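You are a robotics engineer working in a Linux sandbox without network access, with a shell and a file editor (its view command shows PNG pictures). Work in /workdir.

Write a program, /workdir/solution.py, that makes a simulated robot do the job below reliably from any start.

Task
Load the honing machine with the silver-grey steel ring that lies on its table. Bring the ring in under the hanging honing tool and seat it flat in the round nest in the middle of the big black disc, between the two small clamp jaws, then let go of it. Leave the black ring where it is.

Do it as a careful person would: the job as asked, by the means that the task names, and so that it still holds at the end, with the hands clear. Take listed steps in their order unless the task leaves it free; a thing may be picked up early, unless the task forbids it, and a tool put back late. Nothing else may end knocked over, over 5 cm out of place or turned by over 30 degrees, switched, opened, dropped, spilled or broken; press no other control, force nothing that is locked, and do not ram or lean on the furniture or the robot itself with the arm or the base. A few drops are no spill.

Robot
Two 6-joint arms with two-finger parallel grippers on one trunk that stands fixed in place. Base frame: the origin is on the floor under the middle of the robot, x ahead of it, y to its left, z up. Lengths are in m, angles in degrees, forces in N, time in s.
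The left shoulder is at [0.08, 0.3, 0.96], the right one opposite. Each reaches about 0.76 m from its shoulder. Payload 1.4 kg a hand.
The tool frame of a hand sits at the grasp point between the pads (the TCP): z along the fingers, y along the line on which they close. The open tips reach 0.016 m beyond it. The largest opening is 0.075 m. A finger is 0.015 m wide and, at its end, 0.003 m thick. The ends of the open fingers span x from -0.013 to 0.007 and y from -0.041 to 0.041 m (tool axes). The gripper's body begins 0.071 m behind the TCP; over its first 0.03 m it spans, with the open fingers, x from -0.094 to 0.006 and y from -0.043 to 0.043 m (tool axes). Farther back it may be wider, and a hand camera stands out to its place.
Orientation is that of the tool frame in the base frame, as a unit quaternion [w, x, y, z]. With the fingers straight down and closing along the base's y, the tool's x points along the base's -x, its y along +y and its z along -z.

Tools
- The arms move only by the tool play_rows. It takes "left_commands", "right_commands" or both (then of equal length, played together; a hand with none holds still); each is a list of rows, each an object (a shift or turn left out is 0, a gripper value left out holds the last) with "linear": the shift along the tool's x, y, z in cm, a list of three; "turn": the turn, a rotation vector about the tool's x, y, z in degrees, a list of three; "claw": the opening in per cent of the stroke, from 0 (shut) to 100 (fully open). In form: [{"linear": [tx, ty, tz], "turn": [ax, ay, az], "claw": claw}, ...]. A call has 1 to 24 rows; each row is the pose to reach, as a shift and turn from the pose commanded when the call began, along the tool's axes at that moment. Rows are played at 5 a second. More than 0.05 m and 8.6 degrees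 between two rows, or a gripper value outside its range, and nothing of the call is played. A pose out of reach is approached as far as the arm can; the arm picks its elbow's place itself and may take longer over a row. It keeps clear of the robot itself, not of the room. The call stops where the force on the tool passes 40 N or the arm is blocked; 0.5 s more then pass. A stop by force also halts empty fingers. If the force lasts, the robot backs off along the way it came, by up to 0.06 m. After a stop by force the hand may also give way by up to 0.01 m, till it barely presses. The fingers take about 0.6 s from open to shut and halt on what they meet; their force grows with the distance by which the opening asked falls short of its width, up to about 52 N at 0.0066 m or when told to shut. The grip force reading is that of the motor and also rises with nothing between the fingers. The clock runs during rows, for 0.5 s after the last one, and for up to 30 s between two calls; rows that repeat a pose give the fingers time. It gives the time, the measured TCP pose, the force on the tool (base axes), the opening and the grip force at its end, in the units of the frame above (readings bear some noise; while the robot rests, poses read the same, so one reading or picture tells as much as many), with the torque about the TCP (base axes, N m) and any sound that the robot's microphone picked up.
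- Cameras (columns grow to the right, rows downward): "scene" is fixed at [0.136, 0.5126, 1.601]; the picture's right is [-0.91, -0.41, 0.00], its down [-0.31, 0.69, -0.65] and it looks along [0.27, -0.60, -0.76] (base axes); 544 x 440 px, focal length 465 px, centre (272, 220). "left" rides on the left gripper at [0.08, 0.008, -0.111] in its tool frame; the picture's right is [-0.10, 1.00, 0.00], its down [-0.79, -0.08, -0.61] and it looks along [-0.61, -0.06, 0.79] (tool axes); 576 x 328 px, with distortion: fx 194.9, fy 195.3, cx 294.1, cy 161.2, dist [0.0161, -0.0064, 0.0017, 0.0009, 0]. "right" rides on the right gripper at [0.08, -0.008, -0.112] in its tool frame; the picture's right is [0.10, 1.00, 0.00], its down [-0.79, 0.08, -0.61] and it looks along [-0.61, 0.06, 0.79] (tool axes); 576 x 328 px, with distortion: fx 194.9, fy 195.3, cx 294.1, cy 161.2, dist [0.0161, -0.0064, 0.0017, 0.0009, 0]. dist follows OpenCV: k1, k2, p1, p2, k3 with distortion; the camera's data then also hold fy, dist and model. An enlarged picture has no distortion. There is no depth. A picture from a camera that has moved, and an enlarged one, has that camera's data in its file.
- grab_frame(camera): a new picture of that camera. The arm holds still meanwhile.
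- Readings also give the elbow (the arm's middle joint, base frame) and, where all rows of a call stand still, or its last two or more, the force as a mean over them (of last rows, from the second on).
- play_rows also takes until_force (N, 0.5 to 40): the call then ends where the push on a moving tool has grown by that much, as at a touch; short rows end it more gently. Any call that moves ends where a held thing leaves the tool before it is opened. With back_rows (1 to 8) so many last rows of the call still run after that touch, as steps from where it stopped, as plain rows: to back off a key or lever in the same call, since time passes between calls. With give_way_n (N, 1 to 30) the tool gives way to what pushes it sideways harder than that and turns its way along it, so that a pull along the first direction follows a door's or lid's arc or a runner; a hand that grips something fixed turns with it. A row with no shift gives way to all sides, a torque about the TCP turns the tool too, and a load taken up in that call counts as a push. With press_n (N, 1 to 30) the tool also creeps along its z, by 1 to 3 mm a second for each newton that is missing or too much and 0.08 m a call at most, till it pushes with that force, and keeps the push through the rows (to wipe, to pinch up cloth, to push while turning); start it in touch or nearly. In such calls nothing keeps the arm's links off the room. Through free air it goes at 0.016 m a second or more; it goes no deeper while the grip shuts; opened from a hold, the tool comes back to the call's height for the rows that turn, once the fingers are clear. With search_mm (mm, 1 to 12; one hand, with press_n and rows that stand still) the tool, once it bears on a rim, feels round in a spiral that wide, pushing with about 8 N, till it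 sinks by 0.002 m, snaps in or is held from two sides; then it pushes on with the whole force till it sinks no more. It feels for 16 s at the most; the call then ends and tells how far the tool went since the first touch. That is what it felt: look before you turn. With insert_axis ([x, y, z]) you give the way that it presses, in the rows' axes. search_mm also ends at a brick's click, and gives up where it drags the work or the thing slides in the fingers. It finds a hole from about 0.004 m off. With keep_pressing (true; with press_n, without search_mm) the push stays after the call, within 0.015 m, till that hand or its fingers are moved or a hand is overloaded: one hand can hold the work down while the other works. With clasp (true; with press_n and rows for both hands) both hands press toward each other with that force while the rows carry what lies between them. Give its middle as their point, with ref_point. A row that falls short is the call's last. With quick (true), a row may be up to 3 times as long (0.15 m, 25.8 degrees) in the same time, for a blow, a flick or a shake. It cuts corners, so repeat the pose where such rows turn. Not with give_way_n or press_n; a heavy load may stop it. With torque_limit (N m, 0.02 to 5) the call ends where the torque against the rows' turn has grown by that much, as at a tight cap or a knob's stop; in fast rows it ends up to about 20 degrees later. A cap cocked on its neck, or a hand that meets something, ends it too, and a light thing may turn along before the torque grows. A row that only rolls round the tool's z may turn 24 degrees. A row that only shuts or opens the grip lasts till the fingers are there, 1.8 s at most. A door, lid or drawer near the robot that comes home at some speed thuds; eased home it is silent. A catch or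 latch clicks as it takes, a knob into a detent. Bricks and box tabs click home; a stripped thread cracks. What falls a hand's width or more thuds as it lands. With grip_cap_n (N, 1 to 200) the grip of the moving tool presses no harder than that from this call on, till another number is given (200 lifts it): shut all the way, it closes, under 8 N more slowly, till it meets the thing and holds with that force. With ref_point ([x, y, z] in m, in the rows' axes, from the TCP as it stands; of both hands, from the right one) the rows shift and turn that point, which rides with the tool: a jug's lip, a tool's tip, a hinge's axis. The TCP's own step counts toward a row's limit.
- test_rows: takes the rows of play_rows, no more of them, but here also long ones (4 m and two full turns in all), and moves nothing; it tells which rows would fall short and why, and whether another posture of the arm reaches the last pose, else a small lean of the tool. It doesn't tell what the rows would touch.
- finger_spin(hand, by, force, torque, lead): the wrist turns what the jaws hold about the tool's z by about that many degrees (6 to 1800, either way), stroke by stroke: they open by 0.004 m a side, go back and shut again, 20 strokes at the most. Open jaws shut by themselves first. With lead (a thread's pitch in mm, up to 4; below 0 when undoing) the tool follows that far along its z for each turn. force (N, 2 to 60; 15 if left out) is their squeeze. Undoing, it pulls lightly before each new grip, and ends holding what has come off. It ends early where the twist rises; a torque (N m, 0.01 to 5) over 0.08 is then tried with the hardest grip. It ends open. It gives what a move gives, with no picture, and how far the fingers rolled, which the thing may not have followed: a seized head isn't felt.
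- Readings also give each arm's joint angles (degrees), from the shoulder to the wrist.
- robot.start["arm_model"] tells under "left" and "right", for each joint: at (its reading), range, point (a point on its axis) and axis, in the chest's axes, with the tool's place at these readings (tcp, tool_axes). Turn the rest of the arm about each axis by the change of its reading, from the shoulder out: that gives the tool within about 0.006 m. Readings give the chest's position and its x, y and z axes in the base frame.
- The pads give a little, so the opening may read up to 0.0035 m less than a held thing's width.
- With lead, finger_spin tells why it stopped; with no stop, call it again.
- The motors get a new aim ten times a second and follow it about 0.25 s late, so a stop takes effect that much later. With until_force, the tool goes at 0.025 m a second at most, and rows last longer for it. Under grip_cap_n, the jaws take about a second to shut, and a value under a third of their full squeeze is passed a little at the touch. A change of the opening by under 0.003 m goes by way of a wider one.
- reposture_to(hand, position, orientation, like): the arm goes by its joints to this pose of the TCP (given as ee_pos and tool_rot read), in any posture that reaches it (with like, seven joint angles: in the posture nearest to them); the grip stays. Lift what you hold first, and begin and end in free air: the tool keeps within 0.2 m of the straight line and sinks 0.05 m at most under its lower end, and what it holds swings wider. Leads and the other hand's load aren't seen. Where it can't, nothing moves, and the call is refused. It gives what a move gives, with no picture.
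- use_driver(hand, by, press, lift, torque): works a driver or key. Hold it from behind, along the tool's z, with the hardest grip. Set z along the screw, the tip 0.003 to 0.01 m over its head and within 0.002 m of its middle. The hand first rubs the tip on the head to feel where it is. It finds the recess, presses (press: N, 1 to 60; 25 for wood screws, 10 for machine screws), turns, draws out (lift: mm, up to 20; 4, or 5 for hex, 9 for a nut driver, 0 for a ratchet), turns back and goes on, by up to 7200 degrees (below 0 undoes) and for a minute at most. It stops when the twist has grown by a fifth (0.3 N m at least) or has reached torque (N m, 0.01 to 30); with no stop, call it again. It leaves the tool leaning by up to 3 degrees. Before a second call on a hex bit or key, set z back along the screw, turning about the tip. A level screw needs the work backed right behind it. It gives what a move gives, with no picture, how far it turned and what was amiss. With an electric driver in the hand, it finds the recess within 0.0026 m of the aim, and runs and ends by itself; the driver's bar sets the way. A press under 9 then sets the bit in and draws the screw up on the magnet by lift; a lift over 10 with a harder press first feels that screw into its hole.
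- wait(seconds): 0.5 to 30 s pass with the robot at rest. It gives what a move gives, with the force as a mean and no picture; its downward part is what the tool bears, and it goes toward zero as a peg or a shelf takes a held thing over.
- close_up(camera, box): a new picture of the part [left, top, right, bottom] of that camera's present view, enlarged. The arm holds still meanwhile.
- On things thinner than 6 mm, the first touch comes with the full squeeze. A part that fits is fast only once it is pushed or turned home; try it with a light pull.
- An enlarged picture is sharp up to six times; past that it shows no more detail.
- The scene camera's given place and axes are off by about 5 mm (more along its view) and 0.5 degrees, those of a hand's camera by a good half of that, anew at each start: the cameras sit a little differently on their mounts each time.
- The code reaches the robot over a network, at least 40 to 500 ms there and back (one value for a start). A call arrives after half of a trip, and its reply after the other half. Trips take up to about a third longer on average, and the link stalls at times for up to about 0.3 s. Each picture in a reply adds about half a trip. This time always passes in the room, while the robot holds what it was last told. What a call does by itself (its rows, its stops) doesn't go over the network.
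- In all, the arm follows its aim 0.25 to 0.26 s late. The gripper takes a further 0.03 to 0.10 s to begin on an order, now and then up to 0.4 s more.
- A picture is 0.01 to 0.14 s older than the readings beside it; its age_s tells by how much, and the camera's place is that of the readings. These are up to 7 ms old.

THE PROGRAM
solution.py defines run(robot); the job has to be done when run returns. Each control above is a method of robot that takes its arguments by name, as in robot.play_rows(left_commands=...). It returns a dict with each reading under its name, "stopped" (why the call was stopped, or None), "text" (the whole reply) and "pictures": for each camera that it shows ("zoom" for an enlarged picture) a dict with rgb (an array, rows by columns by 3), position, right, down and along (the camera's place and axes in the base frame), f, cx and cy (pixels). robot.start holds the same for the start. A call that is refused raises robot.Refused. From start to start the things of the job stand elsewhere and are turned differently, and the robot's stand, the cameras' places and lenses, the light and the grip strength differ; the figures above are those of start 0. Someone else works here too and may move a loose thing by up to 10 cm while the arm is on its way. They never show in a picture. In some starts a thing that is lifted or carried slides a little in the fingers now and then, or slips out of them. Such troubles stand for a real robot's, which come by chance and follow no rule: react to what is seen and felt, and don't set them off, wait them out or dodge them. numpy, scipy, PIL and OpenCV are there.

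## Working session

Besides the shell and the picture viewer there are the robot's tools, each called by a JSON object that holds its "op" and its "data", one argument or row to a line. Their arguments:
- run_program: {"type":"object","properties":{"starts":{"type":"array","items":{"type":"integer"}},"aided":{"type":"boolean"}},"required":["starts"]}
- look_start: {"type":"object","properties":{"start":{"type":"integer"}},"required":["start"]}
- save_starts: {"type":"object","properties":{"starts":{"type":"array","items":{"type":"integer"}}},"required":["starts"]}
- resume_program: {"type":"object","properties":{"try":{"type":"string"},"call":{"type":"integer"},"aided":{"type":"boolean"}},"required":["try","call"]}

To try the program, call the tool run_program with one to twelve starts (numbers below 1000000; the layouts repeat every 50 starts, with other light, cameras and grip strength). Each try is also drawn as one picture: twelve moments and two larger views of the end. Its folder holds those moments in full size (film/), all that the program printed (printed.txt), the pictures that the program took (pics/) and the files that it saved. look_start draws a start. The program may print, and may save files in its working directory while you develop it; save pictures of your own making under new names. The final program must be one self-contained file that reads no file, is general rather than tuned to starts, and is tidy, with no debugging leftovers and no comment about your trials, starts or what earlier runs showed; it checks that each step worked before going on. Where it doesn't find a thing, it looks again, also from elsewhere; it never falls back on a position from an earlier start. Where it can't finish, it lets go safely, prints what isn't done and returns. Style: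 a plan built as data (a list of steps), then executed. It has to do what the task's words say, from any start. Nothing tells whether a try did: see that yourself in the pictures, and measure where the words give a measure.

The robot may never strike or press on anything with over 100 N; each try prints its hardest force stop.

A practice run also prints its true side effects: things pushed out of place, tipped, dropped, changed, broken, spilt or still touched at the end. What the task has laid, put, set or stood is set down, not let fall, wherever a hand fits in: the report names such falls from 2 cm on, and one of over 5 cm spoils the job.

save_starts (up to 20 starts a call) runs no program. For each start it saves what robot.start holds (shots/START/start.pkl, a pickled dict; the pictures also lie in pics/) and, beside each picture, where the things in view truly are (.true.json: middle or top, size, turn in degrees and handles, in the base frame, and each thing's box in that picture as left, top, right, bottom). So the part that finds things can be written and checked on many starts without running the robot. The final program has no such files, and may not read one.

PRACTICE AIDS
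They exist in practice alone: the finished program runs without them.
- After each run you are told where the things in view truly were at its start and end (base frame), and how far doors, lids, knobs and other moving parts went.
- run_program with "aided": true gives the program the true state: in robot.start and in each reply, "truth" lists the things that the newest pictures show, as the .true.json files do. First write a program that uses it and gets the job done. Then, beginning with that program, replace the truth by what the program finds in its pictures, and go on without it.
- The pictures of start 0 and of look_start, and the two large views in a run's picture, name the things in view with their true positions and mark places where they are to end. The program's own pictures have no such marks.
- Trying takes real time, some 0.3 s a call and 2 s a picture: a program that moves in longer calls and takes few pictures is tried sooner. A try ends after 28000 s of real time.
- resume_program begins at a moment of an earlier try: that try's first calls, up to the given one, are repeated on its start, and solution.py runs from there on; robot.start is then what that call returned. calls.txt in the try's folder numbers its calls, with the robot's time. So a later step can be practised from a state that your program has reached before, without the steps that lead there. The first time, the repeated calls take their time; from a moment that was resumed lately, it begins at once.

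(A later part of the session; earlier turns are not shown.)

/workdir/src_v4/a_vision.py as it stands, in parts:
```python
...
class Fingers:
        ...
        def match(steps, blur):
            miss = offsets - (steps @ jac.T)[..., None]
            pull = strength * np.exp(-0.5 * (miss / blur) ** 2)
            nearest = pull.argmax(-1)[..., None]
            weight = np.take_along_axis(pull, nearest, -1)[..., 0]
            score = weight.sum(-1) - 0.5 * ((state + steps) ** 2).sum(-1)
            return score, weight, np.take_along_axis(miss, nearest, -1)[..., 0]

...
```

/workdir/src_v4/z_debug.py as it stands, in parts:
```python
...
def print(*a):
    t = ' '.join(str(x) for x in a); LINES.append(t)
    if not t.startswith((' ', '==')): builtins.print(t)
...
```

View /workdir/m1.png

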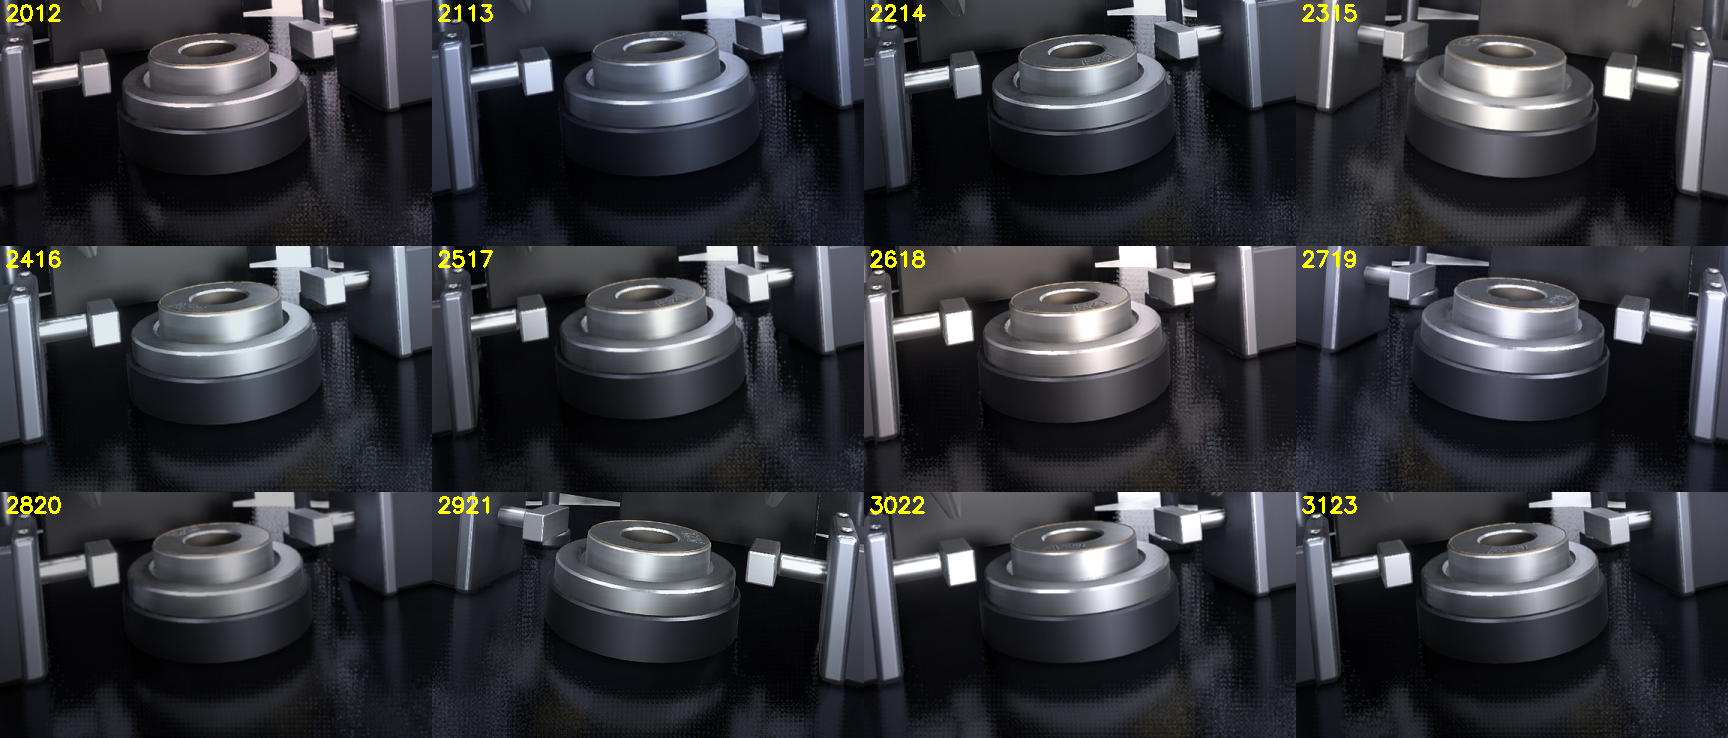

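{"op": "run_program", "data": {
  "starts": [4024,4125,4226,4327,4428,4529,4630,4731,4832,4933,5034,5135]
}}

```text
start 4024: the program ran to its end; ended at 55 s after 31 calls; force stops 0; side effects: none; picture: runs/039_start4024/film.png
truly, at the start (base frame, m): raw ring middle [0.492, -0.07, 0.871], turned -100.0 degrees; honing nest top [0.68, 0.02, 0.89], turned -90.0 degrees; master ring middle [0.51, 0.157, 0.871], turned -90.0 degrees; clamp jaw middle [0.68, 0.089, 0.909], slid to -0.0 (shut 0.0, open 0.022); clamp jaw middle [0.68, -0.049, 0.909], slid to -0.0 (shut 0.0, open 0.022)
truly, at the end (base frame, m): raw ring middle [0.679, 0.02, 0.901], turned -89.0 degrees; honing nest top [0.68, 0.02, 0.89], turned -90.0 degrees; master ring middle [0.51, 0.157, 0.871], turned -90.0 degrees; clamp jaw middle [0.68, 0.089, 0.909], slid to -0.0 (shut 0.0, open 0.022); clamp jaw middle [0.68, -0.049, 0.909], slid to -0.0 (shut 0.0, open 0.022); honing mandrel middle [0.68, 0.02, 1.196], turned to 0.0 degrees (shut 0.0, open 360.0)
truly, parts that move: clamp jaw slides from 0 (shut) to 22 (open) mm: -0 at the start, -0 to -0 on the way, -0 at the end; honing mandrel turns from 0 (shut) to 360 (open) degrees: 0 at the start, 0 to 0 on the way, 0 at the end
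Done: the ring lies flat in the nest.

start 4125: the program ran to its end; ended at 64 s after 31 calls; force stops 0; side effects: none; picture: runs/039_start4125/film.png
truly, at the start (base frame, m): raw ring middle [0.464, -0.043, 0.871], turned 37.0 degrees; honing nest top [0.68, 0.02, 0.89], turned -90.0 degrees; master ring middle [0.475, 0.137, 0.871], turned -90.0 degrees; clamp jaw middle [0.68, 0.089, 0.909], slid to -0.0 (shut 0.0, open 0.022); clamp jaw middle [0.68, -0.049, 0.909], slid to -0.0 (shut 0.0, open 0.022)
truly, at the end (base frame, m): raw ring middle [0.679, 0.02, 0.901], turned 48.0 degrees; honing nest top [0.68, 0.02, 0.89], turned -90.0 degrees; master ring middle [0.475, 0.137, 0.871], turned -90.0 degrees; clamp jaw middle [0.68, 0.089, 0.909], slid to -0.0 (shut 0.0, open 0.022); clamp jaw middle [0.68, -0.049, 0.909], slid to -0.0 (shut 0.0, open 0.022); honing mandrel middle [0.68, 0.02, 1.196], turned to 0.0 degrees (shut 0.0, open 360.0)
truly, parts that move: clamp jaw slides from 0 (shut) to 22 (open) mm: -0 at the start, -0 to -0 on the way, -0 at the end; honing mandrel turns from 0 (shut) to 360 (open) degrees: 0 at the start, 0 to 0 on the way, 0 at the end
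Done: the ring lies flat in the nest.

start 4226: the program ran to its end; ended at 67 s after 38 calls; force stops 0; side effects: none; picture: runs/039_start4226/film.png
truly, at the start (base frame, m): raw ring middle [0.429, -0.124, 0.871], turned 103.0 degrees; honing nest top [0.63, -0.03, 0.89], turned -90.0 degrees; master ring middle [0.429, 0.087, 0.871], turned -90.0 degrees; clamp jaw middle [0.63, -0.099, 0.909], slid to -0.0 (shut 0.0, open 0.022); clamp jaw middle [0.63, 0.039, 0.909], slid to -0.0 (shut 0.0, open 0.022)
truly, at the end (base frame, m): raw ring middle [0.63, -0.03, 0.901], turned 94.0 degrees; honing nest top [0.63, -0.03, 0.89], turned -90.0 degrees; master ring middle [0.429, 0.087, 0.871], turned -90.0 degrees; clamp jaw middle [0.63, -0.099, 0.909], slid to -0.0 (shut 0.0, open 0.022); clamp jaw middle [0.63, 0.039, 0.909], slid to -0.0 (shut 0.0, open 0.022); honing mandrel middle [0.63, -0.03, 1.196], turned to 0.0 degrees (shut 0.0, open 360.0)
truly, parts that move: clamp jaw slides from 0 (shut) to 22 (open) mm: -0 at the start, -0 to -0 on the way, -0 at the end; honing mandrel turns from 0 (shut) to 360 (open) degrees: 0 at the start, 0 to 0 on the way, 0 at the end
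Done: the ring lies flat in the nest.

start 4327: the program ran to its end; ended at 54 s after 31 calls; force stops 0; side effects: none; picture: runs/039_start4327/film.png
truly, at the start (base frame, m): raw ring middle [0.529, 0.002, 0.871], turned -147.0 degrees; honing nest top [0.73, 0.07, 0.89], turned -90.0 degrees; master ring middle [0.56, 0.229, 0.871], turned -90.0 degrees; clamp jaw middle [0.73, 0.139, 0.909], slid to -0.0 (shut 0.0, open 0.022); clamp jaw middle [0.73, 0.001, 0.909], slid to -0.0 (shut 0.0, open 0.022)
truly, at the end (base frame, m): raw ring middle [0.729, 0.07, 0.901], turned -132.0 degrees; honing nest top [0.73, 0.07, 0.89], turned -90.0 degrees; master ring middle [0.56, 0.229, 0.871], turned -90.0 degrees; clamp jaw middle [0.73, 0.139, 0.909], slid to -0.0 (shut 0.0, open 0.022); clamp jaw middle [0.73, 0.001, 0.909], slid to -0.0 (shut 0.0, open 0.022); honing mandrel middle [0.73, 0.07, 1.196], turned to 0.0 degrees (shut 0.0, open 360.0)
truly, parts that move: clamp jaw slides from 0 (shut) to 22 (open) mm: -0 at the start, -0 to -0 on the way, -0 at the end; honing mandrel turns from 0 (shut) to 360 (open) degrees: 0 at the start, 0 to 0 on the way, 0 at the end
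Done: the ring lies flat in the nest.

start 4428: the program ran to its end; ended at 56 s after 33 calls; force stops 0; side effects: none; picture: runs/039_start4428/film.png
truly, at the start (base frame, m): raw ring middle [0.479, -0.047, 0.871], turned 168.0 degrees; honing nest top [0.68, 0.02, 0.89], turned -90.0 degrees; master ring middle [0.51, 0.178, 0.871], turned -90.0 degrees; clamp jaw middle [0.68, 0.089, 0.909], slid to -0.0 (shut 0.0, open 0.022); clamp jaw middle [0.68, -0.049, 0.909], slid to -0.0 (shut 0.0, open 0.022)
truly, at the end (base frame, m): raw ring middle [0.678, 0.02, 0.901], turned -171.0 degrees; honing nest top [0.68, 0.02, 0.89], turned -90.0 degrees; master ring middle [0.51, 0.178, 0.871], turned -90.0 degrees; clamp jaw middle [0.68, 0.089, 0.909], slid to -0.0 (shut 0.0, open 0.022); clamp jaw middle [0.68, -0.049, 0.909], slid to -0.0 (shut 0.0, open 0.022); honing mandrel middle [0.68, 0.02, 1.196], turned to 0.0 degrees (shut 0.0, open 360.0)
truly, parts that move: clamp jaw slides from 0 (shut) to 22 (open) mm: -0 at the start, -0 to -0 on the way, -0 at the end; honing mandrel turns from 0 (shut) to 360 (open) degrees: 0 at the start, 0 to 0 on the way, 0 at the end
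Done: the ring lies flat in the nest.

start 4529: the program ran to its end; ended at 58 s after 31 calls; force stops 0; side effects: none; picture: runs/039_start4529/film.png
truly, at the start (base frame, m): raw ring middle [0.47, -0.027, 0.871], turned 96.0 degrees; honing nest top [0.68, 0.02, 0.89], turned -90.0 degrees; clamp jaw middle [0.68, 0.089, 0.909], slid to -0.0 (shut 0.0, open 0.022); clamp jaw middle [0.68, -0.049, 0.909], slid to -0.0 (shut 0.0, open 0.022)
truly, at the end (base frame, m): raw ring middle [0.679, 0.021, 0.901], turned 114.0 degrees; honing nest top [0.68, 0.02, 0.89], turned -90.0 degrees; master ring middle [0.51, 0.169, 0.871], turned -90.0 degrees; clamp jaw middle [0.68, 0.089, 0.909], slid to -0.0 (shut 0.0, open 0.022); clamp jaw middle [0.68, -0.049, 0.909], slid to -0.0 (shut 0.0, open 0.022); honing mandrel middle [0.68, 0.02, 1.196], turned to 0.0 degrees (shut 0.0, open 360.0)
truly, parts that move: clamp jaw slides from 0 (shut) to 22 (open) mm: -0 at the start, -0 to -0 on the way, -0 at the end; honing mandrel turns from 0 (shut) to 360 (open) degrees: 0 at the start, 0 to 0 on the way, 0 at the end
Done: the ring lies flat in the nest.

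start 4630: the program ran to its end; ended at 60 s after 31 calls; force stops 0; side effects: none; picture: runs/039_start4630/film.png
truly, at the start (base frame, m): raw ring middle [0.451, -0.003, 0.871], turned 0.0 degrees; honing nest top [0.68, 0.07, 0.89], turned -90.0 degrees; master ring middle [0.484, 0.187, 0.871], turned -90.0 degrees; clamp jaw middle [0.68, 0.139, 0.909], slid to -0.0 (shut 0.0, open 0.022); clamp jaw middle [0.68, 0.001, 0.909], slid to -0.0 (shut 0.0, open 0.022)
truly, at the end (base frame, m): raw ring middle [0.68, 0.07, 0.901], turned 0.0 degrees; honing nest top [0.68, 0.07, 0.89], turned -90.0 degrees; master ring middle [0.484, 0.187, 0.871], turned -90.0 degrees; clamp jaw middle [0.68, 0.139, 0.909], slid to -0.0 (shut 0.0, open 0.022); clamp jaw middle [0.68, 0.001, 0.909], slid to -0.0 (shut 0.0, open 0.022); honing mandrel middle [0.68, 0.07, 1.196], turned to 0.0 degrees (shut 0.0, open 360.0)
truly, parts that move: clamp jaw slides from 0 (shut) to 22 (open) mm: -0 at the start, -0 to -0 on the way, -0 at the end; honing mandrel turns from 0 (shut) to 360 (open) degrees: 0 at the start, 0 to 0 on the way, 0 at the end
Done: the ring lies flat in the nest.

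start 4731: the program ran to its end; ended at 63 s after 31 calls; force stops 0; side effects: none; picture: runs/039_start4731/film.png
truly, at the start (base frame, m): raw ring middle [0.483, -0.055, 0.871], turned 149.0 degrees; honing nest top [0.68, 0.02, 0.89], turned -90.0 degrees; master ring middle [0.51, 0.156, 0.871], turned -90.0 degrees; clamp jaw middle [0.68, 0.089, 0.909], slid to -0.0 (shut 0.0, open 0.022); clamp jaw middle [0.68, -0.049, 0.909], slid to -0.0 (shut 0.0, open 0.022)
truly, at the end (base frame, m): raw ring middle [0.679, 0.022, 0.901], turned 170.0 degrees; honing nest top [0.68, 0.02, 0.89], turned -90.0 degrees; master ring middle [0.51, 0.156, 0.871], turned -90.0 degrees; clamp jaw middle [0.68, 0.089, 0.909], slid to -0.0 (shut 0.0, open 0.022); clamp jaw middle [0.68, -0.049, 0.909], slid to -0.0 (shut 0.0, open 0.022); honing mandrel middle [0.68, 0.02, 1.196], turned to 0.0 degrees (shut 0.0, open 360.0)
truly, parts that move: clamp jaw slides from 0 (shut) to 22 (open) mm: -0 at the start, -0 to -0 on the way, -0 at the end; honing mandrel turns from 0 (shut) to 360 (open) degrees: 0 at the start, 0 to 0 on the way, 0 at the end
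Done: the ring lies flat in the nest.

start 4832: the program ran to its end; ended at 68 s after 33 calls; force stops 0; side effects: none; picture: runs/039_start4832/film.png
truly, at the start (base frame, m): raw ring middle [0.469, -0.071, 0.871], turned 77.0 degrees; honing nest top [0.68, 0.02, 0.89], turned -90.0 degrees; master ring middle [0.51, 0.17, 0.871], turned -90.0 degrees; clamp jaw middle [0.68, 0.089, 0.909], slid to -0.0 (shut 0.0, open 0.022); clamp jaw middle [0.68, -0.049, 0.909], slid to -0.0 (shut 0.0, open 0.022)
truly, at the end (base frame, m): raw ring middle [0.678, 0.019, 0.901], turned 102.0 degrees; honing nest top [0.68, 0.02, 0.89], turned -90.0 degrees; master ring middle [0.51, 0.17, 0.871], turned -90.0 degrees; clamp jaw middle [0.68, 0.089, 0.909], slid to -0.0 (shut 0.0, open 0.022); clamp jaw middle [0.68, -0.049, 0.909], slid to -0.0 (shut 0.0, open 0.022); honing mandrel middle [0.68, 0.02, 1.196], turned to 0.0 degrees (shut 0.0, open 360.0)
truly, parts that move: clamp jaw slides from 0 (shut) to 22 (open) mm: -0 at the start, -0 to -0 on the way, -0 at the end; honing mandrel turns from 0 (shut) to 360 (open) degrees: 0 at the start, 0 to 0 on the way, 0 at the end
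Done: the ring lies flat in the nest.

start 4933: the program ran to its end; ended at 62 s after 33 calls; force stops 0; side effects: none; picture: runs/039_start4933/film.png
truly, at the start (base frame, m): raw ring middle [0.48, -0.013, 0.871], turned 48.0 degrees; honing nest top [0.68, 0.07, 0.89], turned -90.0 degrees; master ring middle [0.488, 0.187, 0.871], turned -90.0 degrees; clamp jaw middle [0.68, 0.139, 0.909], slid to -0.0 (shut 0.0, open 0.022); clamp jaw middle [0.68, 0.001, 0.909], slid to -0.0 (shut 0.0, open 0.022)
truly, at the end (base frame, m): raw ring middle [0.679, 0.072, 0.901], turned 66.0 degrees; honing nest top [0.68, 0.07, 0.89], turned -90.0 degrees; master ring middle [0.488, 0.187, 0.871], turned -90.0 degrees; clamp jaw middle [0.68, 0.139, 0.909], slid to -0.0 (shut 0.0, open 0.022); clamp jaw middle [0.68, 0.001, 0.909], slid to -0.0 (shut 0.0, open 0.022); honing mandrel middle [0.68, 0.07, 1.196], turned to 0.0 degrees (shut 0.0, open 360.0)
truly, parts that move: clamp jaw slides from 0 (shut) to 22 (open) mm: -0 at the start, -0 to -0 on the way, -0 at the end; honing mandrel turns from 0 (shut) to 360 (open) degrees: 0 at the start, 0 to 0 on the way, 0 at the end
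Done: the ring lies flat in the nest.

start 5034: the program ran to its end; ended at 64 s after 31 calls; force stops 0; side effects: none; picture: runs/039_start5034/film.png
truly, at the start (base frame, m): raw ring middle [0.485, -0.059, 0.871], turned -82.0 degrees; honing nest top [0.68, 0.02, 0.89], turned -90.0 degrees; master ring middle [0.482, 0.137, 0.871], turned -90.0 degrees; clamp jaw middle [0.68, 0.089, 0.909], slid to -0.0 (shut 0.0, open 0.022); clamp jaw middle [0.68, -0.049, 0.909], slid to -0.0 (shut 0.0, open 0.022)
truly, at the end (base frame, m): raw ring middle [0.679, 0.021, 0.901], turned -86.0 degrees; honing nest top [0.68, 0.02, 0.89], turned -90.0 degrees; master ring middle [0.482, 0.137, 0.871], turned -90.0 degrees; clamp jaw middle [0.68, 0.089, 0.909], slid to -0.0 (shut 0.0, open 0.022); clamp jaw middle [0.68, -0.049, 0.909], slid to -0.0 (shut 0.0, open 0.022); honing mandrel middle [0.68, 0.02, 1.196], turned to 0.0 degrees (shut 0.0, open 360.0)
truly, parts that move: clamp jaw slides from 0 (shut) to 22 (open) mm: -0 at the start, -0 to -0 on the way, -0 at the end; honing mandrel turns from 0 (shut) to 360 (open) degrees: 0 at the start, 0 to 0 on the way, 0 at the end
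Done: the ring lies flat in the nest.

start 5135: the program ran to its end; ended at 89 s after 49 calls; force stops 0; side effects: none; picture: runs/039_start5135/film.png
truly, at the start (base frame, m): raw ring middle [0.471, -0.013, 0.871], turned -104.0 degrees; honing nest top [0.68, 0.07, 0.89], turned -90.0 degrees; master ring middle [0.51, 0.216, 0.871], turned -90.0 degrees; clamp jaw middle [0.68, 0.139, 0.909], slid to -0.0 (shut 0.0, open 0.022); clamp jaw middle [0.68, 0.001, 0.909], slid to -0.0 (shut 0.0, open 0.022)
truly, at the end (base frame, m): raw ring middle [0.679, 0.07, 0.901], turned -60.0 degrees; honing nest top [0.68, 0.07, 0.89], turned -90.0 degrees; master ring middle [0.51, 0.216, 0.871], turned -90.0 degrees; clamp jaw middle [0.68, 0.139, 0.909], slid to -0.0 (shut 0.0, open 0.022); clamp jaw middle [0.68, 0.001, 0.909], slid to -0.0 (shut 0.0, open 0.022); honing mandrel middle [0.68, 0.07, 1.196], turned to 0.0 degrees (shut 0.0, open 360.0)
truly, parts that move: clamp jaw slides from 0 (shut) to 22 (open) mm: -0 at the start, -0 to -0 on the way, -0 at the end; honing mandrel turns from 0 (shut) to 360 (open) degrees: 0 at the start, 0 to 0 on the way, 0 at the end
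bring the ring before the nest: the ring has left the fingers
Done: the ring lies flat in the nest.
```

```bash
cd /workdir; cat runs/039_start5135/calls.txt | cut -c1-200; ls runs/039_start5135 runs/039_start5135/pics runs/039_start5135/film | head -90
```

```text
1 0.2 s grab_frame
2 1.0 s close_up
3 4.5 s play_rows
4 7.3 s play_rows
5 10.7 s play_rows
6 10.9 s grab_frame
7 12.0 s close_up
8 15.8 s play_rows
9 16.0 s close_up
10 18.0 s play_rows
11 18.2 s close_up
12 21.2 s play_rows
13 22.9 s play_rows
14 24.9 s play_rows
15 27.2 s play_rows
16 27.5 s close_up
17 29.6 s play_rows
18 31.4 s play_rows
19 34.3 s play_rows
20 37.5 s play_rows
21 38.5 s reposture_to
22 38.7 s grab_frame
23 39.9 s close_up
24 43.9 s play_rows
25 44.1 s close_up
26 46.3 s play_rows
27 46.5 s close_up
28 49.5 s play_rows
29 51.3 s play_rows
30 53.2 s play_rows
31 55.6 s play_rows
32 55.8 s close_up
33 59.4 s play_rows
34 59.6 s close_up
35 64.2 s play_rows
36 64.4 s close_up
37 66.9 s play_rows
38 67.2 s close_up
39 69.4 s play_rows
40 69.6 s close_up
41 72.6 s play_rows
42 72.8 s close_up
43 75.0 s play_rows
44 76.8 s play_rows
45 79.3 s play_rows
46 82.3 s play_rows
47 84.7 s play_rows
48 84.9 s close_up
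49 88.8 s play_rows
runs/039_start5135:
calls.txt
film
film.png
pics
printed.txt
solution.py

runs/039_start5135/film:
00_0s.png
01_0s.png
02_16s.png
03_21s.png
04_34s.png
05_40s.png
06_53s.png
07_59s.png
08_70s.png
09_75s.png
10_89s.png
11_89s.png

runs/039_start5135/pics:
000_left.json
000_left.png
000_right.json
000_right.png
000_scene.json
000_scene.png
001_scene.json
001_scene.png
002_zoom.json
002_zoom.png
007_left.json
007_left.png
008_zoom.json
008_zoom.png
011_zoom.json
011_zoom.png
013_zoom.json
013_zoom.png
020_zoom.json
020_zoom.png
027_left.json
027_left.png
028_zoom.json
028_zoom.png
031_zoom.json
031_zoom.png
034_zoom.json
034_zoom.png
040_zoom.json
040_zoom.png
043_zoom.json
043_zoom.png
045_zoom.json
045_zoom.png
048_zoom.json
048_zoom.png
050_zoom.json
050_zoom.png
053_zoom.json
053_zoom.png
061_zoom.json
061_zoom.png
```

View /workdir/runs/039_start5135/film.png

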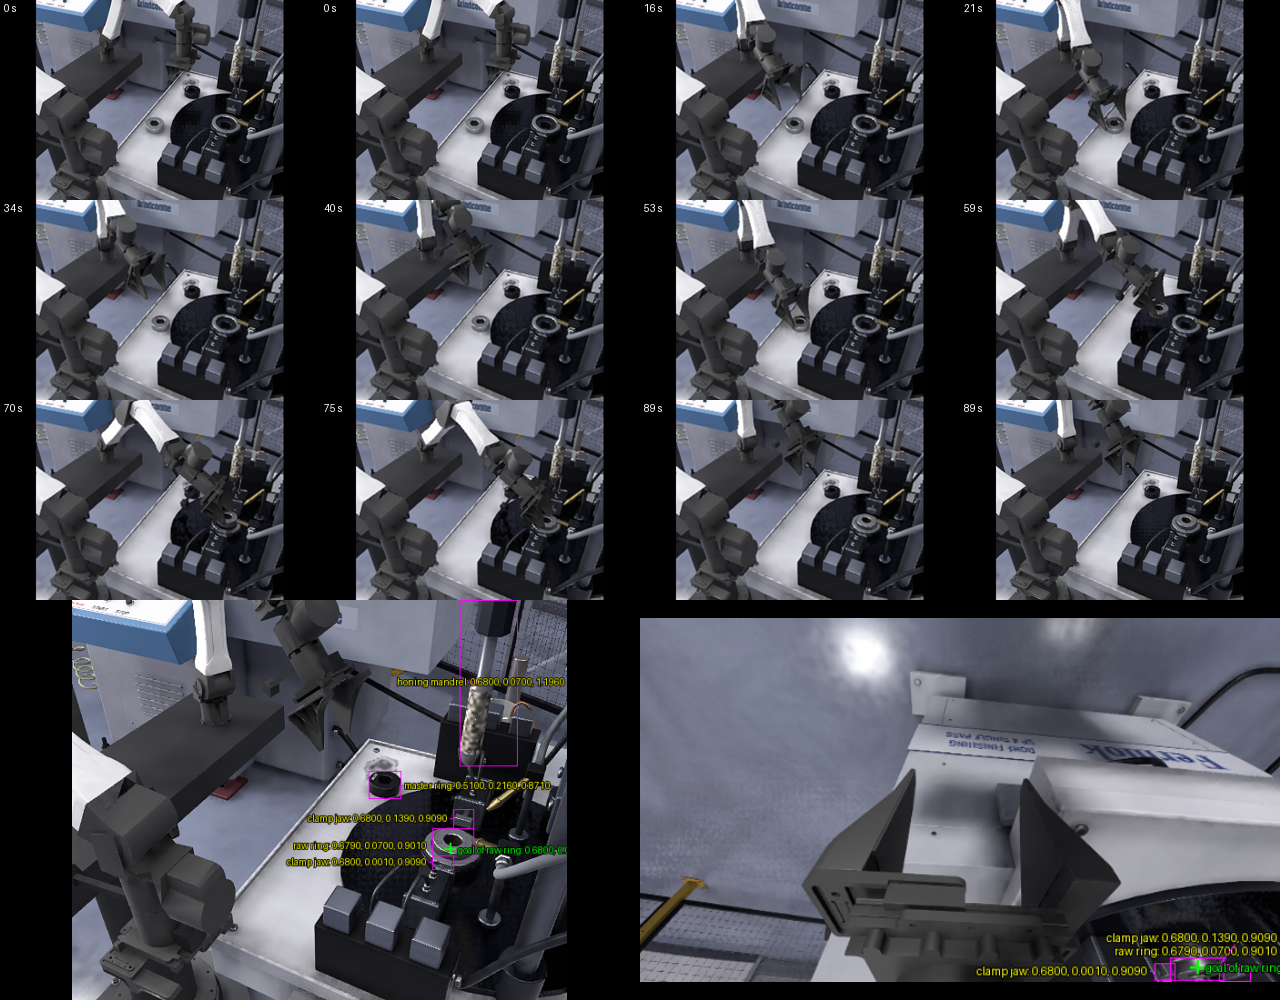

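```bash
cd /workdir; python3 - <<'E'
import cv2,numpy as np
d='runs/039_start5135/pics/'
ims=[]
for n,t in (('020_zoom.png','hold before the drop'),('040_zoom.png','hold that lasted')):
    im=np.ascontiguousarray(cv2.imread(d+n)[::-1,::-1]); im=cv2.resize(im,(700,400)); cv2.putText(im,t,(5,22),0,.7,(0,255,255),2); ims.append(im)
cv2.imwrite('m2.png',np.hstack(ims))
E
```

```text
(no output)
```

View /workdir/m2.png

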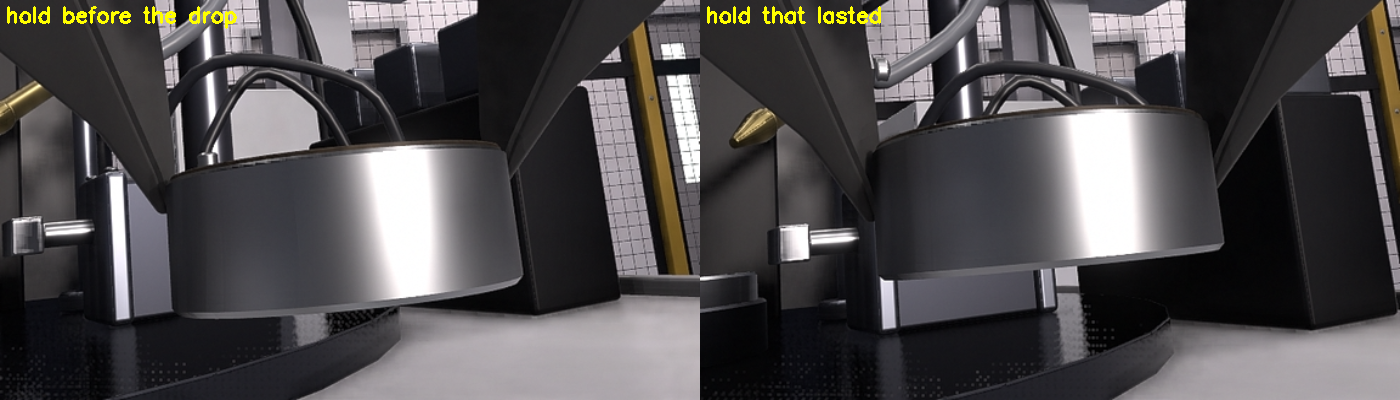

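```bash
cd /workdir; cat > t30.py <<'E'
import glob,re,numpy as np
n=0; first=[]
for f in sorted(glob.glob('runs/0[123]*_start*/debug.txt')):
    step='';seq=[];msgs=[]
    for l in open(f):
        if l.startswith('=='):
            step=l[3:].split(' t ')[0]
            if step=='grip the ring': seq.append('|')
        m=re.search(r'(SEEN|held).*tip \[([^\]]*)\]',l)
        if m:
            z=float(m.group(2).split()[2])
            if seq and seq[-1]=='|': first.append(z)
            if not seq or seq[-1]=='|' or abs(z-seq[-1][0])>2: seq.append((z,step[:14]))
        if re.match(r'[a-zF]',l) and not l.startswith('Done'): msgs.append(l.strip()[-32:])
    zs=[s[0] for s in seq if s!='|']
    n+=bool(zs)
    if zs and (max(zs)>14 or any('left the fingers' in m for m in msgs)) and not any('FORCED' in l for l in open(f)): print(f.split('/')[1],seq,msgs[:4])
print(n,'tries; first tip height percentiles',np.percentile(first,[0,5,25,50,75,90,95,100]))
E
python3 t30.py | cut -c1-260
```

```text
010_start1 ['|', (11.4, 'check the hold'), (17.0, 'bring the ring'), (20.8, 'bring the ring')] ['e nest is not seen from close by']
010_start16 ['|', (17.7, 'check the hold')] []
012_start15 ['|', (12.0, 'check the hold'), (17.0, 'centre the rin')] []
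012_start8 ['|', (11.0, 'check the hold'), '|', '|'] ['_ee_pos: [0.3975, 0.3032, 0.886]', 'ol_rot: [0.002, 0.0, 1.0, 0.003]', 'ft_wrist_force: [-0.5, 0.2, 0.6]', 'left_torque: [-0.03, 0.0, -0.01]']
016_start11 ['|', '|', '|', (11.8, 'check the hold'), (16.4, 'bring the ring'), '|', '|', (11.2, 'check the hold'), (13.7, 'lower the ring')] [' the ring has to be gripped anew', ' the ring has to be gripped anew', 'l: the ring has left the fingers', ' the rin
016_start16 ['|', (10.2, 'check the hold'), (21.3, 'bring the ring'), '|', (11.8, 'check the hold'), (15.8, 'centre the rin')] [' the ring has to be gripped anew']
016_start17 ['|', (15.1, 'check the hold'), (18.3, 'bring the ring')] []
018_start11 ['|', (10.9, 'check the hold'), (13.3, 'centre the rin'), (17.7, 'centre the rin')] [' ring has not gone into the nest']
018_start13 ['|', (12.0, 'check the hold'), (14.6, 'centre the rin'), (11.9, 'lower the ring')] []
018_start21 ['|', (11.6, 'check the hold'), (14.9, 'centre the rin')] []
018_start56 ['|', (11.5, 'check the hold'), (15.2, 'centre the rin')] []
026_start202 ['|', (12.6, 'check the hold'), (17.4, 'bring the ring')] []
026_start206 ['|', (11.7, 'check the hold'), (14.1, 'centre the rin'), (11.9, 'centre the rin')] []
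026_start209 ['|', (11.2, 'check the hold'), (16.6, 'centre the rin')] []
026_start213 ['|', (11.8, 'check the hold'), (16.7, 'centre the rin'), (27.0, 'lower the ring')] []
034_start190 ['|', (11.0, 'check the hold'), (16.5, 'centre the rin')] []
034_start240 ['|', (11.0, 'check the hold'), (16.9, 'centre the rin')] []
118 tries; first tip height percentiles [ 9.    10.01  11.    11.7   12.4   13.09  14.035 17.7  ]
```

{"op": "run_program", "data": {
  "starts": [6036,6137,6238,6339,6441,6542,6643,6744,6845,6946,7047,7148]
}}

```text
start 6036: the program ran to its end; ended at 56 s after 29 calls; force stops 0; side effects: none; picture: runs/040_start6036/film.png
truly, at the start (base frame, m): raw ring middle [0.424, -0.075, 0.871], turned -159.0 degrees; honing nest top [0.63, -0.03, 0.89], turned -90.0 degrees; master ring middle [0.46, 0.112, 0.871], turned -90.0 degrees; clamp jaw middle [0.63, -0.099, 0.909], slid to -0.0 (shut 0.0, open 0.022); clamp jaw middle [0.63, 0.039, 0.909], slid to -0.0 (shut 0.0, open 0.022)
truly, at the end (base frame, m): raw ring middle [0.629, -0.031, 0.901], turned -170.0 degrees; honing nest top [0.63, -0.03, 0.89], turned -90.0 degrees; master ring middle [0.46, 0.112, 0.871], turned -90.0 degrees; clamp jaw middle [0.63, -0.099, 0.909], slid to -0.0 (shut 0.0, open 0.022); clamp jaw middle [0.63, 0.039, 0.909], slid to -0.0 (shut 0.0, open 0.022); honing mandrel middle [0.63, -0.03, 1.196], turned to 0.0 degrees (shut 0.0, open 360.0)
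truly, parts that move: clamp jaw slides from 0 (shut) to 22 (open) mm: -0 at the start, -0 to -0 on the way, -0 at the end; honing mandrel turns from 0 (shut) to 360 (open) degrees: 0 at the start, 0 to 0 on the way, 0 at the end
Done: the ring lies flat in the nest.

start 6137: the program ran to its end; ended at 54 s after 31 calls; force stops 0; side effects: none; picture: runs/040_start6137/film.png
truly, at the start (base frame, m): raw ring middle [0.48, -0.101, 0.871], turned 152.0 degrees; honing nest top [0.68, -0.03, 0.89], turned -90.0 degrees; master ring middle [0.51, 0.113, 0.871], turned -90.0 degrees; clamp jaw middle [0.68, -0.099, 0.909], slid to -0.0 (shut 0.0, open 0.022); clamp jaw middle [0.68, 0.039, 0.909], slid to -0.0 (shut 0.0, open 0.022)
truly, at the end (base frame, m): raw ring middle [0.679, -0.03, 0.901], turned 144.0 degrees; honing nest top [0.68, -0.03, 0.89], turned -90.0 degrees; master ring middle [0.51, 0.113, 0.871], turned -90.0 degrees; clamp jaw middle [0.68, -0.099, 0.909], slid to -0.0 (shut 0.0, open 0.022); clamp jaw middle [0.68, 0.039, 0.909], slid to -0.0 (shut 0.0, open 0.022); honing mandrel middle [0.68, -0.03, 1.196], turned to 0.0 degrees (shut 0.0, open 360.0)
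truly, parts that move: clamp jaw slides from 0 (shut) to 22 (open) mm: -0 at the start, -0 to -0 on the way, -0 at the end; honing mandrel turns from 0 (shut) to 360 (open) degrees: 0 at the start, 0 to 0 on the way, 0 at the end
Done: the ring lies flat in the nest.

start 6238: the program ran to its end; ended at 63 s after 31 calls; force stops 0; side effects: none; picture: runs/040_start6238/film.png
truly, at the start (base frame, m): raw ring middle [0.459, 0.016, 0.871], turned -152.0 degrees; honing nest top [0.68, 0.07, 0.89], turned -90.0 degrees; master ring middle [0.479, 0.187, 0.871], turned -90.0 degrees; clamp jaw middle [0.68, 0.139, 0.909], slid to -0.0 (shut 0.0, open 0.022); clamp jaw middle [0.68, 0.001, 0.909], slid to -0.0 (shut 0.0, open 0.022)
truly, at the end (base frame, m): raw ring middle [0.679, 0.071, 0.901], turned -143.0 degrees; honing nest top [0.68, 0.07, 0.89], turned -90.0 degrees; master ring middle [0.479, 0.187, 0.871], turned -90.0 degrees; clamp jaw middle [0.68, 0.139, 0.909], slid to -0.0 (shut 0.0, open 0.022); clamp jaw middle [0.68, 0.001, 0.909], slid to -0.0 (shut 0.0, open 0.022); honing mandrel middle [0.68, 0.07, 1.196], turned to 0.0 degrees (shut 0.0, open 360.0)
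truly, parts that move: clamp jaw slides from 0 (shut) to 22 (open) mm: -0 at the start, -0 to -0 on the way, -0 at the end; honing mandrel turns from 0 (shut) to 360 (open) degrees: 0 at the start, 0 to 0 on the way, 0 at the end
Done: the ring lies flat in the nest.

start 6339: the program ran to its end; ended at 63 s after 33 calls; force stops 0; side effects: none; picture: runs/040_start6339/film.png
truly, at the start (base frame, m): raw ring middle [0.466, -0.07, 0.871], turned 115.0 degrees; honing nest top [0.68, -0.03, 0.89], turned -90.0 degrees; master ring middle [0.51, 0.128, 0.871], turned -90.0 degrees; clamp jaw middle [0.68, -0.099, 0.909], slid to -0.0 (shut 0.0, open 0.022); clamp jaw middle [0.68, 0.039, 0.909], slid to -0.0 (shut 0.0, open 0.022)
truly, at the end (base frame, m): raw ring middle [0.679, -0.031, 0.901], turned 106.0 degrees; honing nest top [0.68, -0.03, 0.89], turned -90.0 degrees; master ring middle [0.51, 0.128, 0.871], turned -90.0 degrees; clamp jaw middle [0.68, -0.099, 0.909], slid to -0.0 (shut 0.0, open 0.022); clamp jaw middle [0.68, 0.039, 0.909], slid to -0.0 (shut 0.0, open 0.022); honing mandrel middle [0.68, -0.03, 1.196], turned to 0.0 degrees (shut 0.0, open 360.0)
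truly, parts that move: clamp jaw slides from 0 (shut) to 22 (open) mm: -0 at the start, -0 to -0 on the way, -0 at the end; honing mandrel turns from 0 (shut) to 360 (open) degrees: 0 at the start, 0 to 0 on the way, 0 at the end
Done: the ring lies flat in the nest.

start 6441: the program ran to its end; ended at 64 s after 35 calls; force stops 0; side effects: none; picture: runs/040_start6441/film.png
truly, at the start (base frame, m): raw ring middle [0.53, 0.023, 0.871], turned -146.0 degrees; honing nest top [0.73, 0.07, 0.89], turned -90.0 degrees; master ring middle [0.56, 0.229, 0.871], turned -90.0 degrees; clamp jaw middle [0.73, 0.139, 0.909], slid to -0.0 (shut 0.0, open 0.022); clamp jaw middle [0.73, 0.001, 0.909], slid to -0.0 (shut 0.0, open 0.022)
truly, at the end (base frame, m): raw ring middle [0.731, 0.069, 0.901], turned -133.0 degrees; honing nest top [0.73, 0.07, 0.89], turned -90.0 degrees; master ring middle [0.56, 0.229, 0.871], turned -90.0 degrees; clamp jaw middle [0.73, 0.139, 0.909], slid to -0.0 (shut 0.0, open 0.022); clamp jaw middle [0.73, 0.001, 0.909], slid to -0.0 (shut 0.0, open 0.022); honing mandrel middle [0.73, 0.07, 1.196], turned to 0.0 degrees (shut 0.0, open 360.0)
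truly, parts that move: clamp jaw slides from 0 (shut) to 22 (open) mm: -0 at the start, -0 to -0 on the way, -0 at the end; honing mandrel turns from 0 (shut) to 360 (open) degrees: 0 at the start, 0 to 0 on the way, 0 at the end
Done: the ring lies flat in the nest.

start 6542: the program ran to its end; ended at 53 s after 29 calls; force stops 0; side effects: none; picture: runs/040_start6542/film.png
truly, at the start (base frame, m): raw ring middle [0.459, -0.05, 0.871], turned 60.0 degrees; honing nest top [0.68, 0.02, 0.89], turned -90.0 degrees; master ring middle [0.483, 0.137, 0.871], turned -90.0 degrees; clamp jaw middle [0.68, 0.089, 0.909], slid to -0.0 (shut 0.0, open 0.022); clamp jaw middle [0.68, -0.049, 0.909], slid to -0.0 (shut 0.0, open 0.022)
truly, at the end (base frame, m): raw ring middle [0.678, 0.021, 0.901], turned 72.0 degrees; honing nest top [0.68, 0.02, 0.89], turned -90.0 degrees; master ring middle [0.483, 0.137, 0.871], turned -90.0 degrees; clamp jaw middle [0.68, 0.089, 0.909], slid to -0.0 (shut 0.0, open 0.022); clamp jaw middle [0.68, -0.049, 0.909], slid to -0.0 (shut 0.0, open 0.022); honing mandrel middle [0.68, 0.02, 1.196], turned to 0.0 degrees (shut 0.0, open 360.0)
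truly, parts that move: clamp jaw slides from 0 (shut) to 22 (open) mm: -0 at the start, -0 to -0 on the way, -0 at the end; honing mandrel turns from 0 (shut) to 360 (open) degrees: 0 at the start, 0 to 0 on the way, 0 at the end
Done: the ring lies flat in the nest.

start 6643: the program ran to its end; ended at 61 s after 29 calls; force stops 0; side effects: none; picture: runs/040_start6643/film.png
truly, at the start (base frame, m): raw ring middle [0.482, -0.07, 0.871], turned -90.0 degrees; honing nest top [0.68, -0.03, 0.89], turned -90.0 degrees; master ring middle [0.51, 0.127, 0.871], turned -90.0 degrees; clamp jaw middle [0.68, -0.099, 0.909], slid to -0.0 (shut 0.0, open 0.022); clamp jaw middle [0.68, 0.039, 0.909], slid to -0.0 (shut 0.0, open 0.022)
truly, at the end (base frame, m): raw ring middle [0.679, -0.031, 0.901], turned -98.0 degrees; honing nest top [0.68, -0.03, 0.89], turned -90.0 degrees; master ring middle [0.51, 0.127, 0.871], turned -90.0 degrees; clamp jaw middle [0.68, -0.099, 0.909], slid to -0.0 (shut 0.0, open 0.022); clamp jaw middle [0.68, 0.039, 0.909], slid to -0.0 (shut 0.0, open 0.022); honing mandrel middle [0.68, -0.03, 1.196], turned to 0.0 degrees (shut 0.0, open 360.0)
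truly, parts that move: clamp jaw slides from 0 (shut) to 22 (open) mm: -0 at the start, -0 to -0 on the way, -0 at the end; honing mandrel turns from 0 (shut) to 360 (open) degrees: 0 at the start, 0 to 0 on the way, 0 at the end
Done: the ring lies flat in the nest.

start 6744: the program ran to its end; ended at 60 s after 33 calls; force stops 0; side effects: none; picture: runs/040_start6744/film.png
truly, at the start (base frame, m): raw ring middle [0.528, -0.008, 0.871], turned 122.0 degrees; honing nest top [0.73, 0.07, 0.89], turned -90.0 degrees; master ring middle [0.56, 0.224, 0.871], turned -90.0 degrees; clamp jaw middle [0.73, 0.139, 0.909], slid to -0.0 (shut 0.0, open 0.022); clamp jaw middle [0.73, 0.001, 0.909], slid to -0.0 (shut 0.0, open 0.022)
truly, at the end (base frame, m): raw ring middle [0.731, 0.07, 0.901], turned 138.0 degrees; honing nest top [0.73, 0.07, 0.89], turned -90.0 degrees; master ring middle [0.56, 0.224, 0.871], turned -90.0 degrees; clamp jaw middle [0.73, 0.139, 0.909], slid to -0.0 (shut 0.0, open 0.022); clamp jaw middle [0.73, 0.001, 0.909], slid to -0.0 (shut 0.0, open 0.022); honing mandrel middle [0.73, 0.07, 1.196], turned to 0.0 degrees (shut 0.0, open 360.0)
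truly, parts that move: clamp jaw slides from 0 (shut) to 22 (open) mm: -0 at the start, -0 to -0 on the way, -0 at the end; honing mandrel turns from 0 (shut) to 360 (open) degrees: 0 at the start, 0 to 0 on the way, 0 at the end
Done: the ring lies flat in the nest.

start 6845: the program ran to its end; ended at 59 s after 32 calls; force stops 0; side effects: none; picture: runs/040_start6845/film.png
truly, at the start (base frame, m): raw ring middle [0.518, -0.121, 0.871], turned 63.0 degrees; honing nest top [0.73, -0.03, 0.89], turned -90.0 degrees; master ring middle [0.56, 0.109, 0.871], turned -90.0 degrees; clamp jaw middle [0.73, -0.099, 0.909], slid to -0.0 (shut 0.0, open 0.022); clamp jaw middle [0.73, 0.039, 0.909], slid to -0.0 (shut 0.0, open 0.022)
truly, at the end (base frame, m): raw ring middle [0.731, -0.029, 0.901], turned 67.0 degrees; honing nest top [0.73, -0.03, 0.89], turned -90.0 degrees; master ring middle [0.56, 0.109, 0.871], turned -90.0 degrees; clamp jaw middle [0.73, -0.099, 0.909], slid to -0.0 (shut 0.0, open 0.022); clamp jaw middle [0.73, 0.039, 0.909], slid to -0.0 (shut 0.0, open 0.022); honing mandrel middle [0.73, -0.03, 1.196], turned to 0.0 degrees (shut 0.0, open 360.0)
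truly, parts that move: clamp jaw slides from 0 (shut) to 22 (open) mm: -0 at the start, -0 to -0 on the way, -0 at the end; honing mandrel turns from 0 (shut) to 360 (open) degrees: 0 at the start, 0 to 0 on the way, 0 at the end
Done: the ring lies flat in the nest.

start 6946: the program ran to its end; ended at 55 s after 29 calls; force stops 0; side effects: none; picture: runs/040_start6946/film.png
truly, at the start (base frame, m): raw ring middle [0.479, -0.063, 0.871], turned -73.0 degrees; honing nest top [0.68, 0.02, 0.89], turned -90.0 degrees; master ring middle [0.51, 0.17, 0.871], turned -90.0 degrees; clamp jaw middle [0.68, 0.089, 0.909], slid to -0.0 (shut 0.0, open 0.022); clamp jaw middle [0.68, -0.049, 0.909], slid to -0.0 (shut 0.0, open 0.022)
truly, at the end (base frame, m): raw ring middle [0.679, 0.021, 0.901], turned -52.0 degrees; honing nest top [0.68, 0.02, 0.89], turned -90.0 degrees; master ring middle [0.51, 0.17, 0.871], turned -90.0 degrees; clamp jaw middle [0.68, 0.089, 0.909], slid to -0.0 (shut 0.0, open 0.022); clamp jaw middle [0.68, -0.049, 0.909], slid to -0.0 (shut 0.0, open 0.022); honing mandrel middle [0.68, 0.02, 1.196], turned to 0.0 degrees (shut 0.0, open 360.0)
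truly, parts that move: clamp jaw slides from 0 (shut) to 22 (open) mm: -0 at the start, -0 to -0 on the way, -0 at the end; honing mandrel turns from 0 (shut) to 360 (open) degrees: 0 at the start, 0 to 0 on the way, 0 at the end
Done: the ring lies flat in the nest.

start 7047: the program ran to its end; ended at 59 s after 33 calls; force stops 0; side effects: none; picture: runs/040_start7047/film.png
truly, at the start (base frame, m): raw ring middle [0.492, -0.078, 0.871], turned 155.0 degrees; honing nest top [0.68, 0.02, 0.89], turned -90.0 degrees; master ring middle [0.485, 0.137, 0.871], turned -90.0 degrees; clamp jaw middle [0.68, 0.089, 0.909], slid to -0.0 (shut 0.0, open 0.022); clamp jaw middle [0.68, -0.049, 0.909], slid to -0.0 (shut 0.0, open 0.022)
truly, at the end (base frame, m): raw ring middle [0.68, 0.02, 0.901], turned 167.0 degrees; honing nest top [0.68, 0.02, 0.89], turned -90.0 degrees; master ring middle [0.485, 0.137, 0.871], turned -90.0 degrees; clamp jaw middle [0.68, 0.089, 0.909], slid to -0.0 (shut 0.0, open 0.022); clamp jaw middle [0.68, -0.049, 0.909], slid to -0.0 (shut 0.0, open 0.022); honing mandrel middle [0.68, 0.02, 1.196], turned to 0.0 degrees (shut 0.0, open 360.0)
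truly, parts that move: clamp jaw slides from 0 (shut) to 22 (open) mm: -0 at the start, -0 to -0 on the way, -0 at the end; honing mandrel turns from 0 (shut) to 360 (open) degrees: 0 at the start, 0 to 0 on the way, 0 at the end
Done: the ring lies flat in the nest.

start 7148: the program ran to its end; ended at 60 s after 35 calls; force stops 0; side effects: none; picture: runs/040_start7148/film.png
truly, at the start (base frame, m): raw ring middle [0.466, -0.057, 0.871], turned -108.0 degrees; honing nest top [0.68, 0.02, 0.89], turned -90.0 degrees; master ring middle [0.51, 0.177, 0.871], turned -90.0 degrees; clamp jaw middle [0.68, 0.089, 0.909], slid to -0.0 (shut 0.0, open 0.022); clamp jaw middle [0.68, -0.049, 0.909], slid to -0.0 (shut 0.0, open 0.022)
truly, at the end (base frame, m): raw ring middle [0.679, 0.02, 0.901], turned -99.0 degrees; honing nest top [0.68, 0.02, 0.89], turned -90.0 degrees; master ring middle [0.51, 0.177, 0.871], turned -90.0 degrees; clamp jaw middle [0.68, 0.089, 0.909], slid to -0.0 (shut 0.0, open 0.022); clamp jaw middle [0.68, -0.049, 0.909], slid to -0.0 (shut 0.0, open 0.022); honing mandrel middle [0.68, 0.02, 1.196], turned to 0.0 degrees (shut 0.0, open 360.0)
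truly, parts that move: clamp jaw slides from 0 (shut) to 22 (open) mm: -0 at the start, -0 to -0 on the way, -0 at the end; honing mandrel turns from 0 (shut) to 360 (open) degrees: 0 at the start, 0 to 0 on the way, 0 at the end
Done: the ring lies flat in the nest.
```

{"op": "run_program", "data": {
  "starts": [7249,7300]
}}

```text
start 7249: the program ran to its end; ended at 63 s after 32 calls; force stops 0; side effects: none; picture: runs/041_start7249/film.png
truly, at the start (base frame, m): raw ring middle [0.531, -0.02, 0.871], turned -159.0 degrees; honing nest top [0.73, 0.02, 0.89], turned -90.0 degrees; master ring middle [0.56, 0.137, 0.871], turned -90.0 degrees; clamp jaw middle [0.73, 0.089, 0.909], slid to -0.0 (shut 0.0, open 0.022); clamp jaw middle [0.73, -0.049, 0.909], slid to -0.0 (shut 0.0, open 0.022)
truly, at the end (base frame, m): raw ring middle [0.731, 0.02, 0.901], turned -157.0 degrees; honing nest top [0.73, 0.02, 0.89], turned -90.0 degrees; master ring middle [0.56, 0.137, 0.871], turned -90.0 degrees; clamp jaw middle [0.73, 0.089, 0.909], slid to -0.0 (shut 0.0, open 0.022); clamp jaw middle [0.73, -0.049, 0.909], slid to -0.0 (shut 0.0, open 0.022); honing mandrel middle [0.73, 0.02, 1.196], turned to 0.0 degrees (shut 0.0, open 360.0)
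truly, parts that move: clamp jaw slides from 0 (shut) to 22 (open) mm: -0 at the start, -0 to -0 on the way, -0 at the end; honing mandrel turns from 0 (shut) to 360 (open) degrees: 0 at the start, 0 to 0 on the way, 0 at the end
Done: the ring lies flat in the nest.

start 7300: the program ran to its end; ended at 136 s after 72 calls; force stops 0; side effects: none; picture: runs/041_start7300/film.png
truly, at the start (base frame, m): raw ring middle [0.416, -0.12, 0.871], turned -159.0 degrees; honing nest top [0.63, -0.03, 0.89], turned -90.0 degrees; master ring middle [0.46, 0.12, 0.871], turned -90.0 degrees; clamp jaw middle [0.63, -0.099, 0.909], slid to -0.0 (shut 0.0, open 0.022); clamp jaw middle [0.63, 0.039, 0.909], slid to -0.0 (shut 0.0, open 0.022)
truly, at the end (base frame, m): raw ring middle [0.63, -0.03, 0.901], turned -153.0 degrees; honing nest top [0.63, -0.03, 0.89], turned -90.0 degrees; master ring middle [0.46, 0.12, 0.871], turned -90.0 degrees; clamp jaw middle [0.63, -0.099, 0.909], slid to -0.0 (shut 0.0, open 0.022); clamp jaw middle [0.63, 0.039, 0.909], slid to -0.0 (shut 0.0, open 0.022); honing mandrel middle [0.63, -0.03, 1.196], turned to 0.0 degrees (shut 0.0, open 360.0)
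truly, parts that move: clamp jaw slides from 0 (shut) to 22 (open) mm: -0 at the start, -0 to -0 on the way, -0 at the end; honing mandrel turns from 0 (shut) to 360 (open) degrees: 0 at the start, 0 to 0 on the way, 0 at the end
bring the ring under the tool: the ring has left the fingers
check the hold: the ring has to be gripped anew
Done: the ring lies flat in the nest.
```

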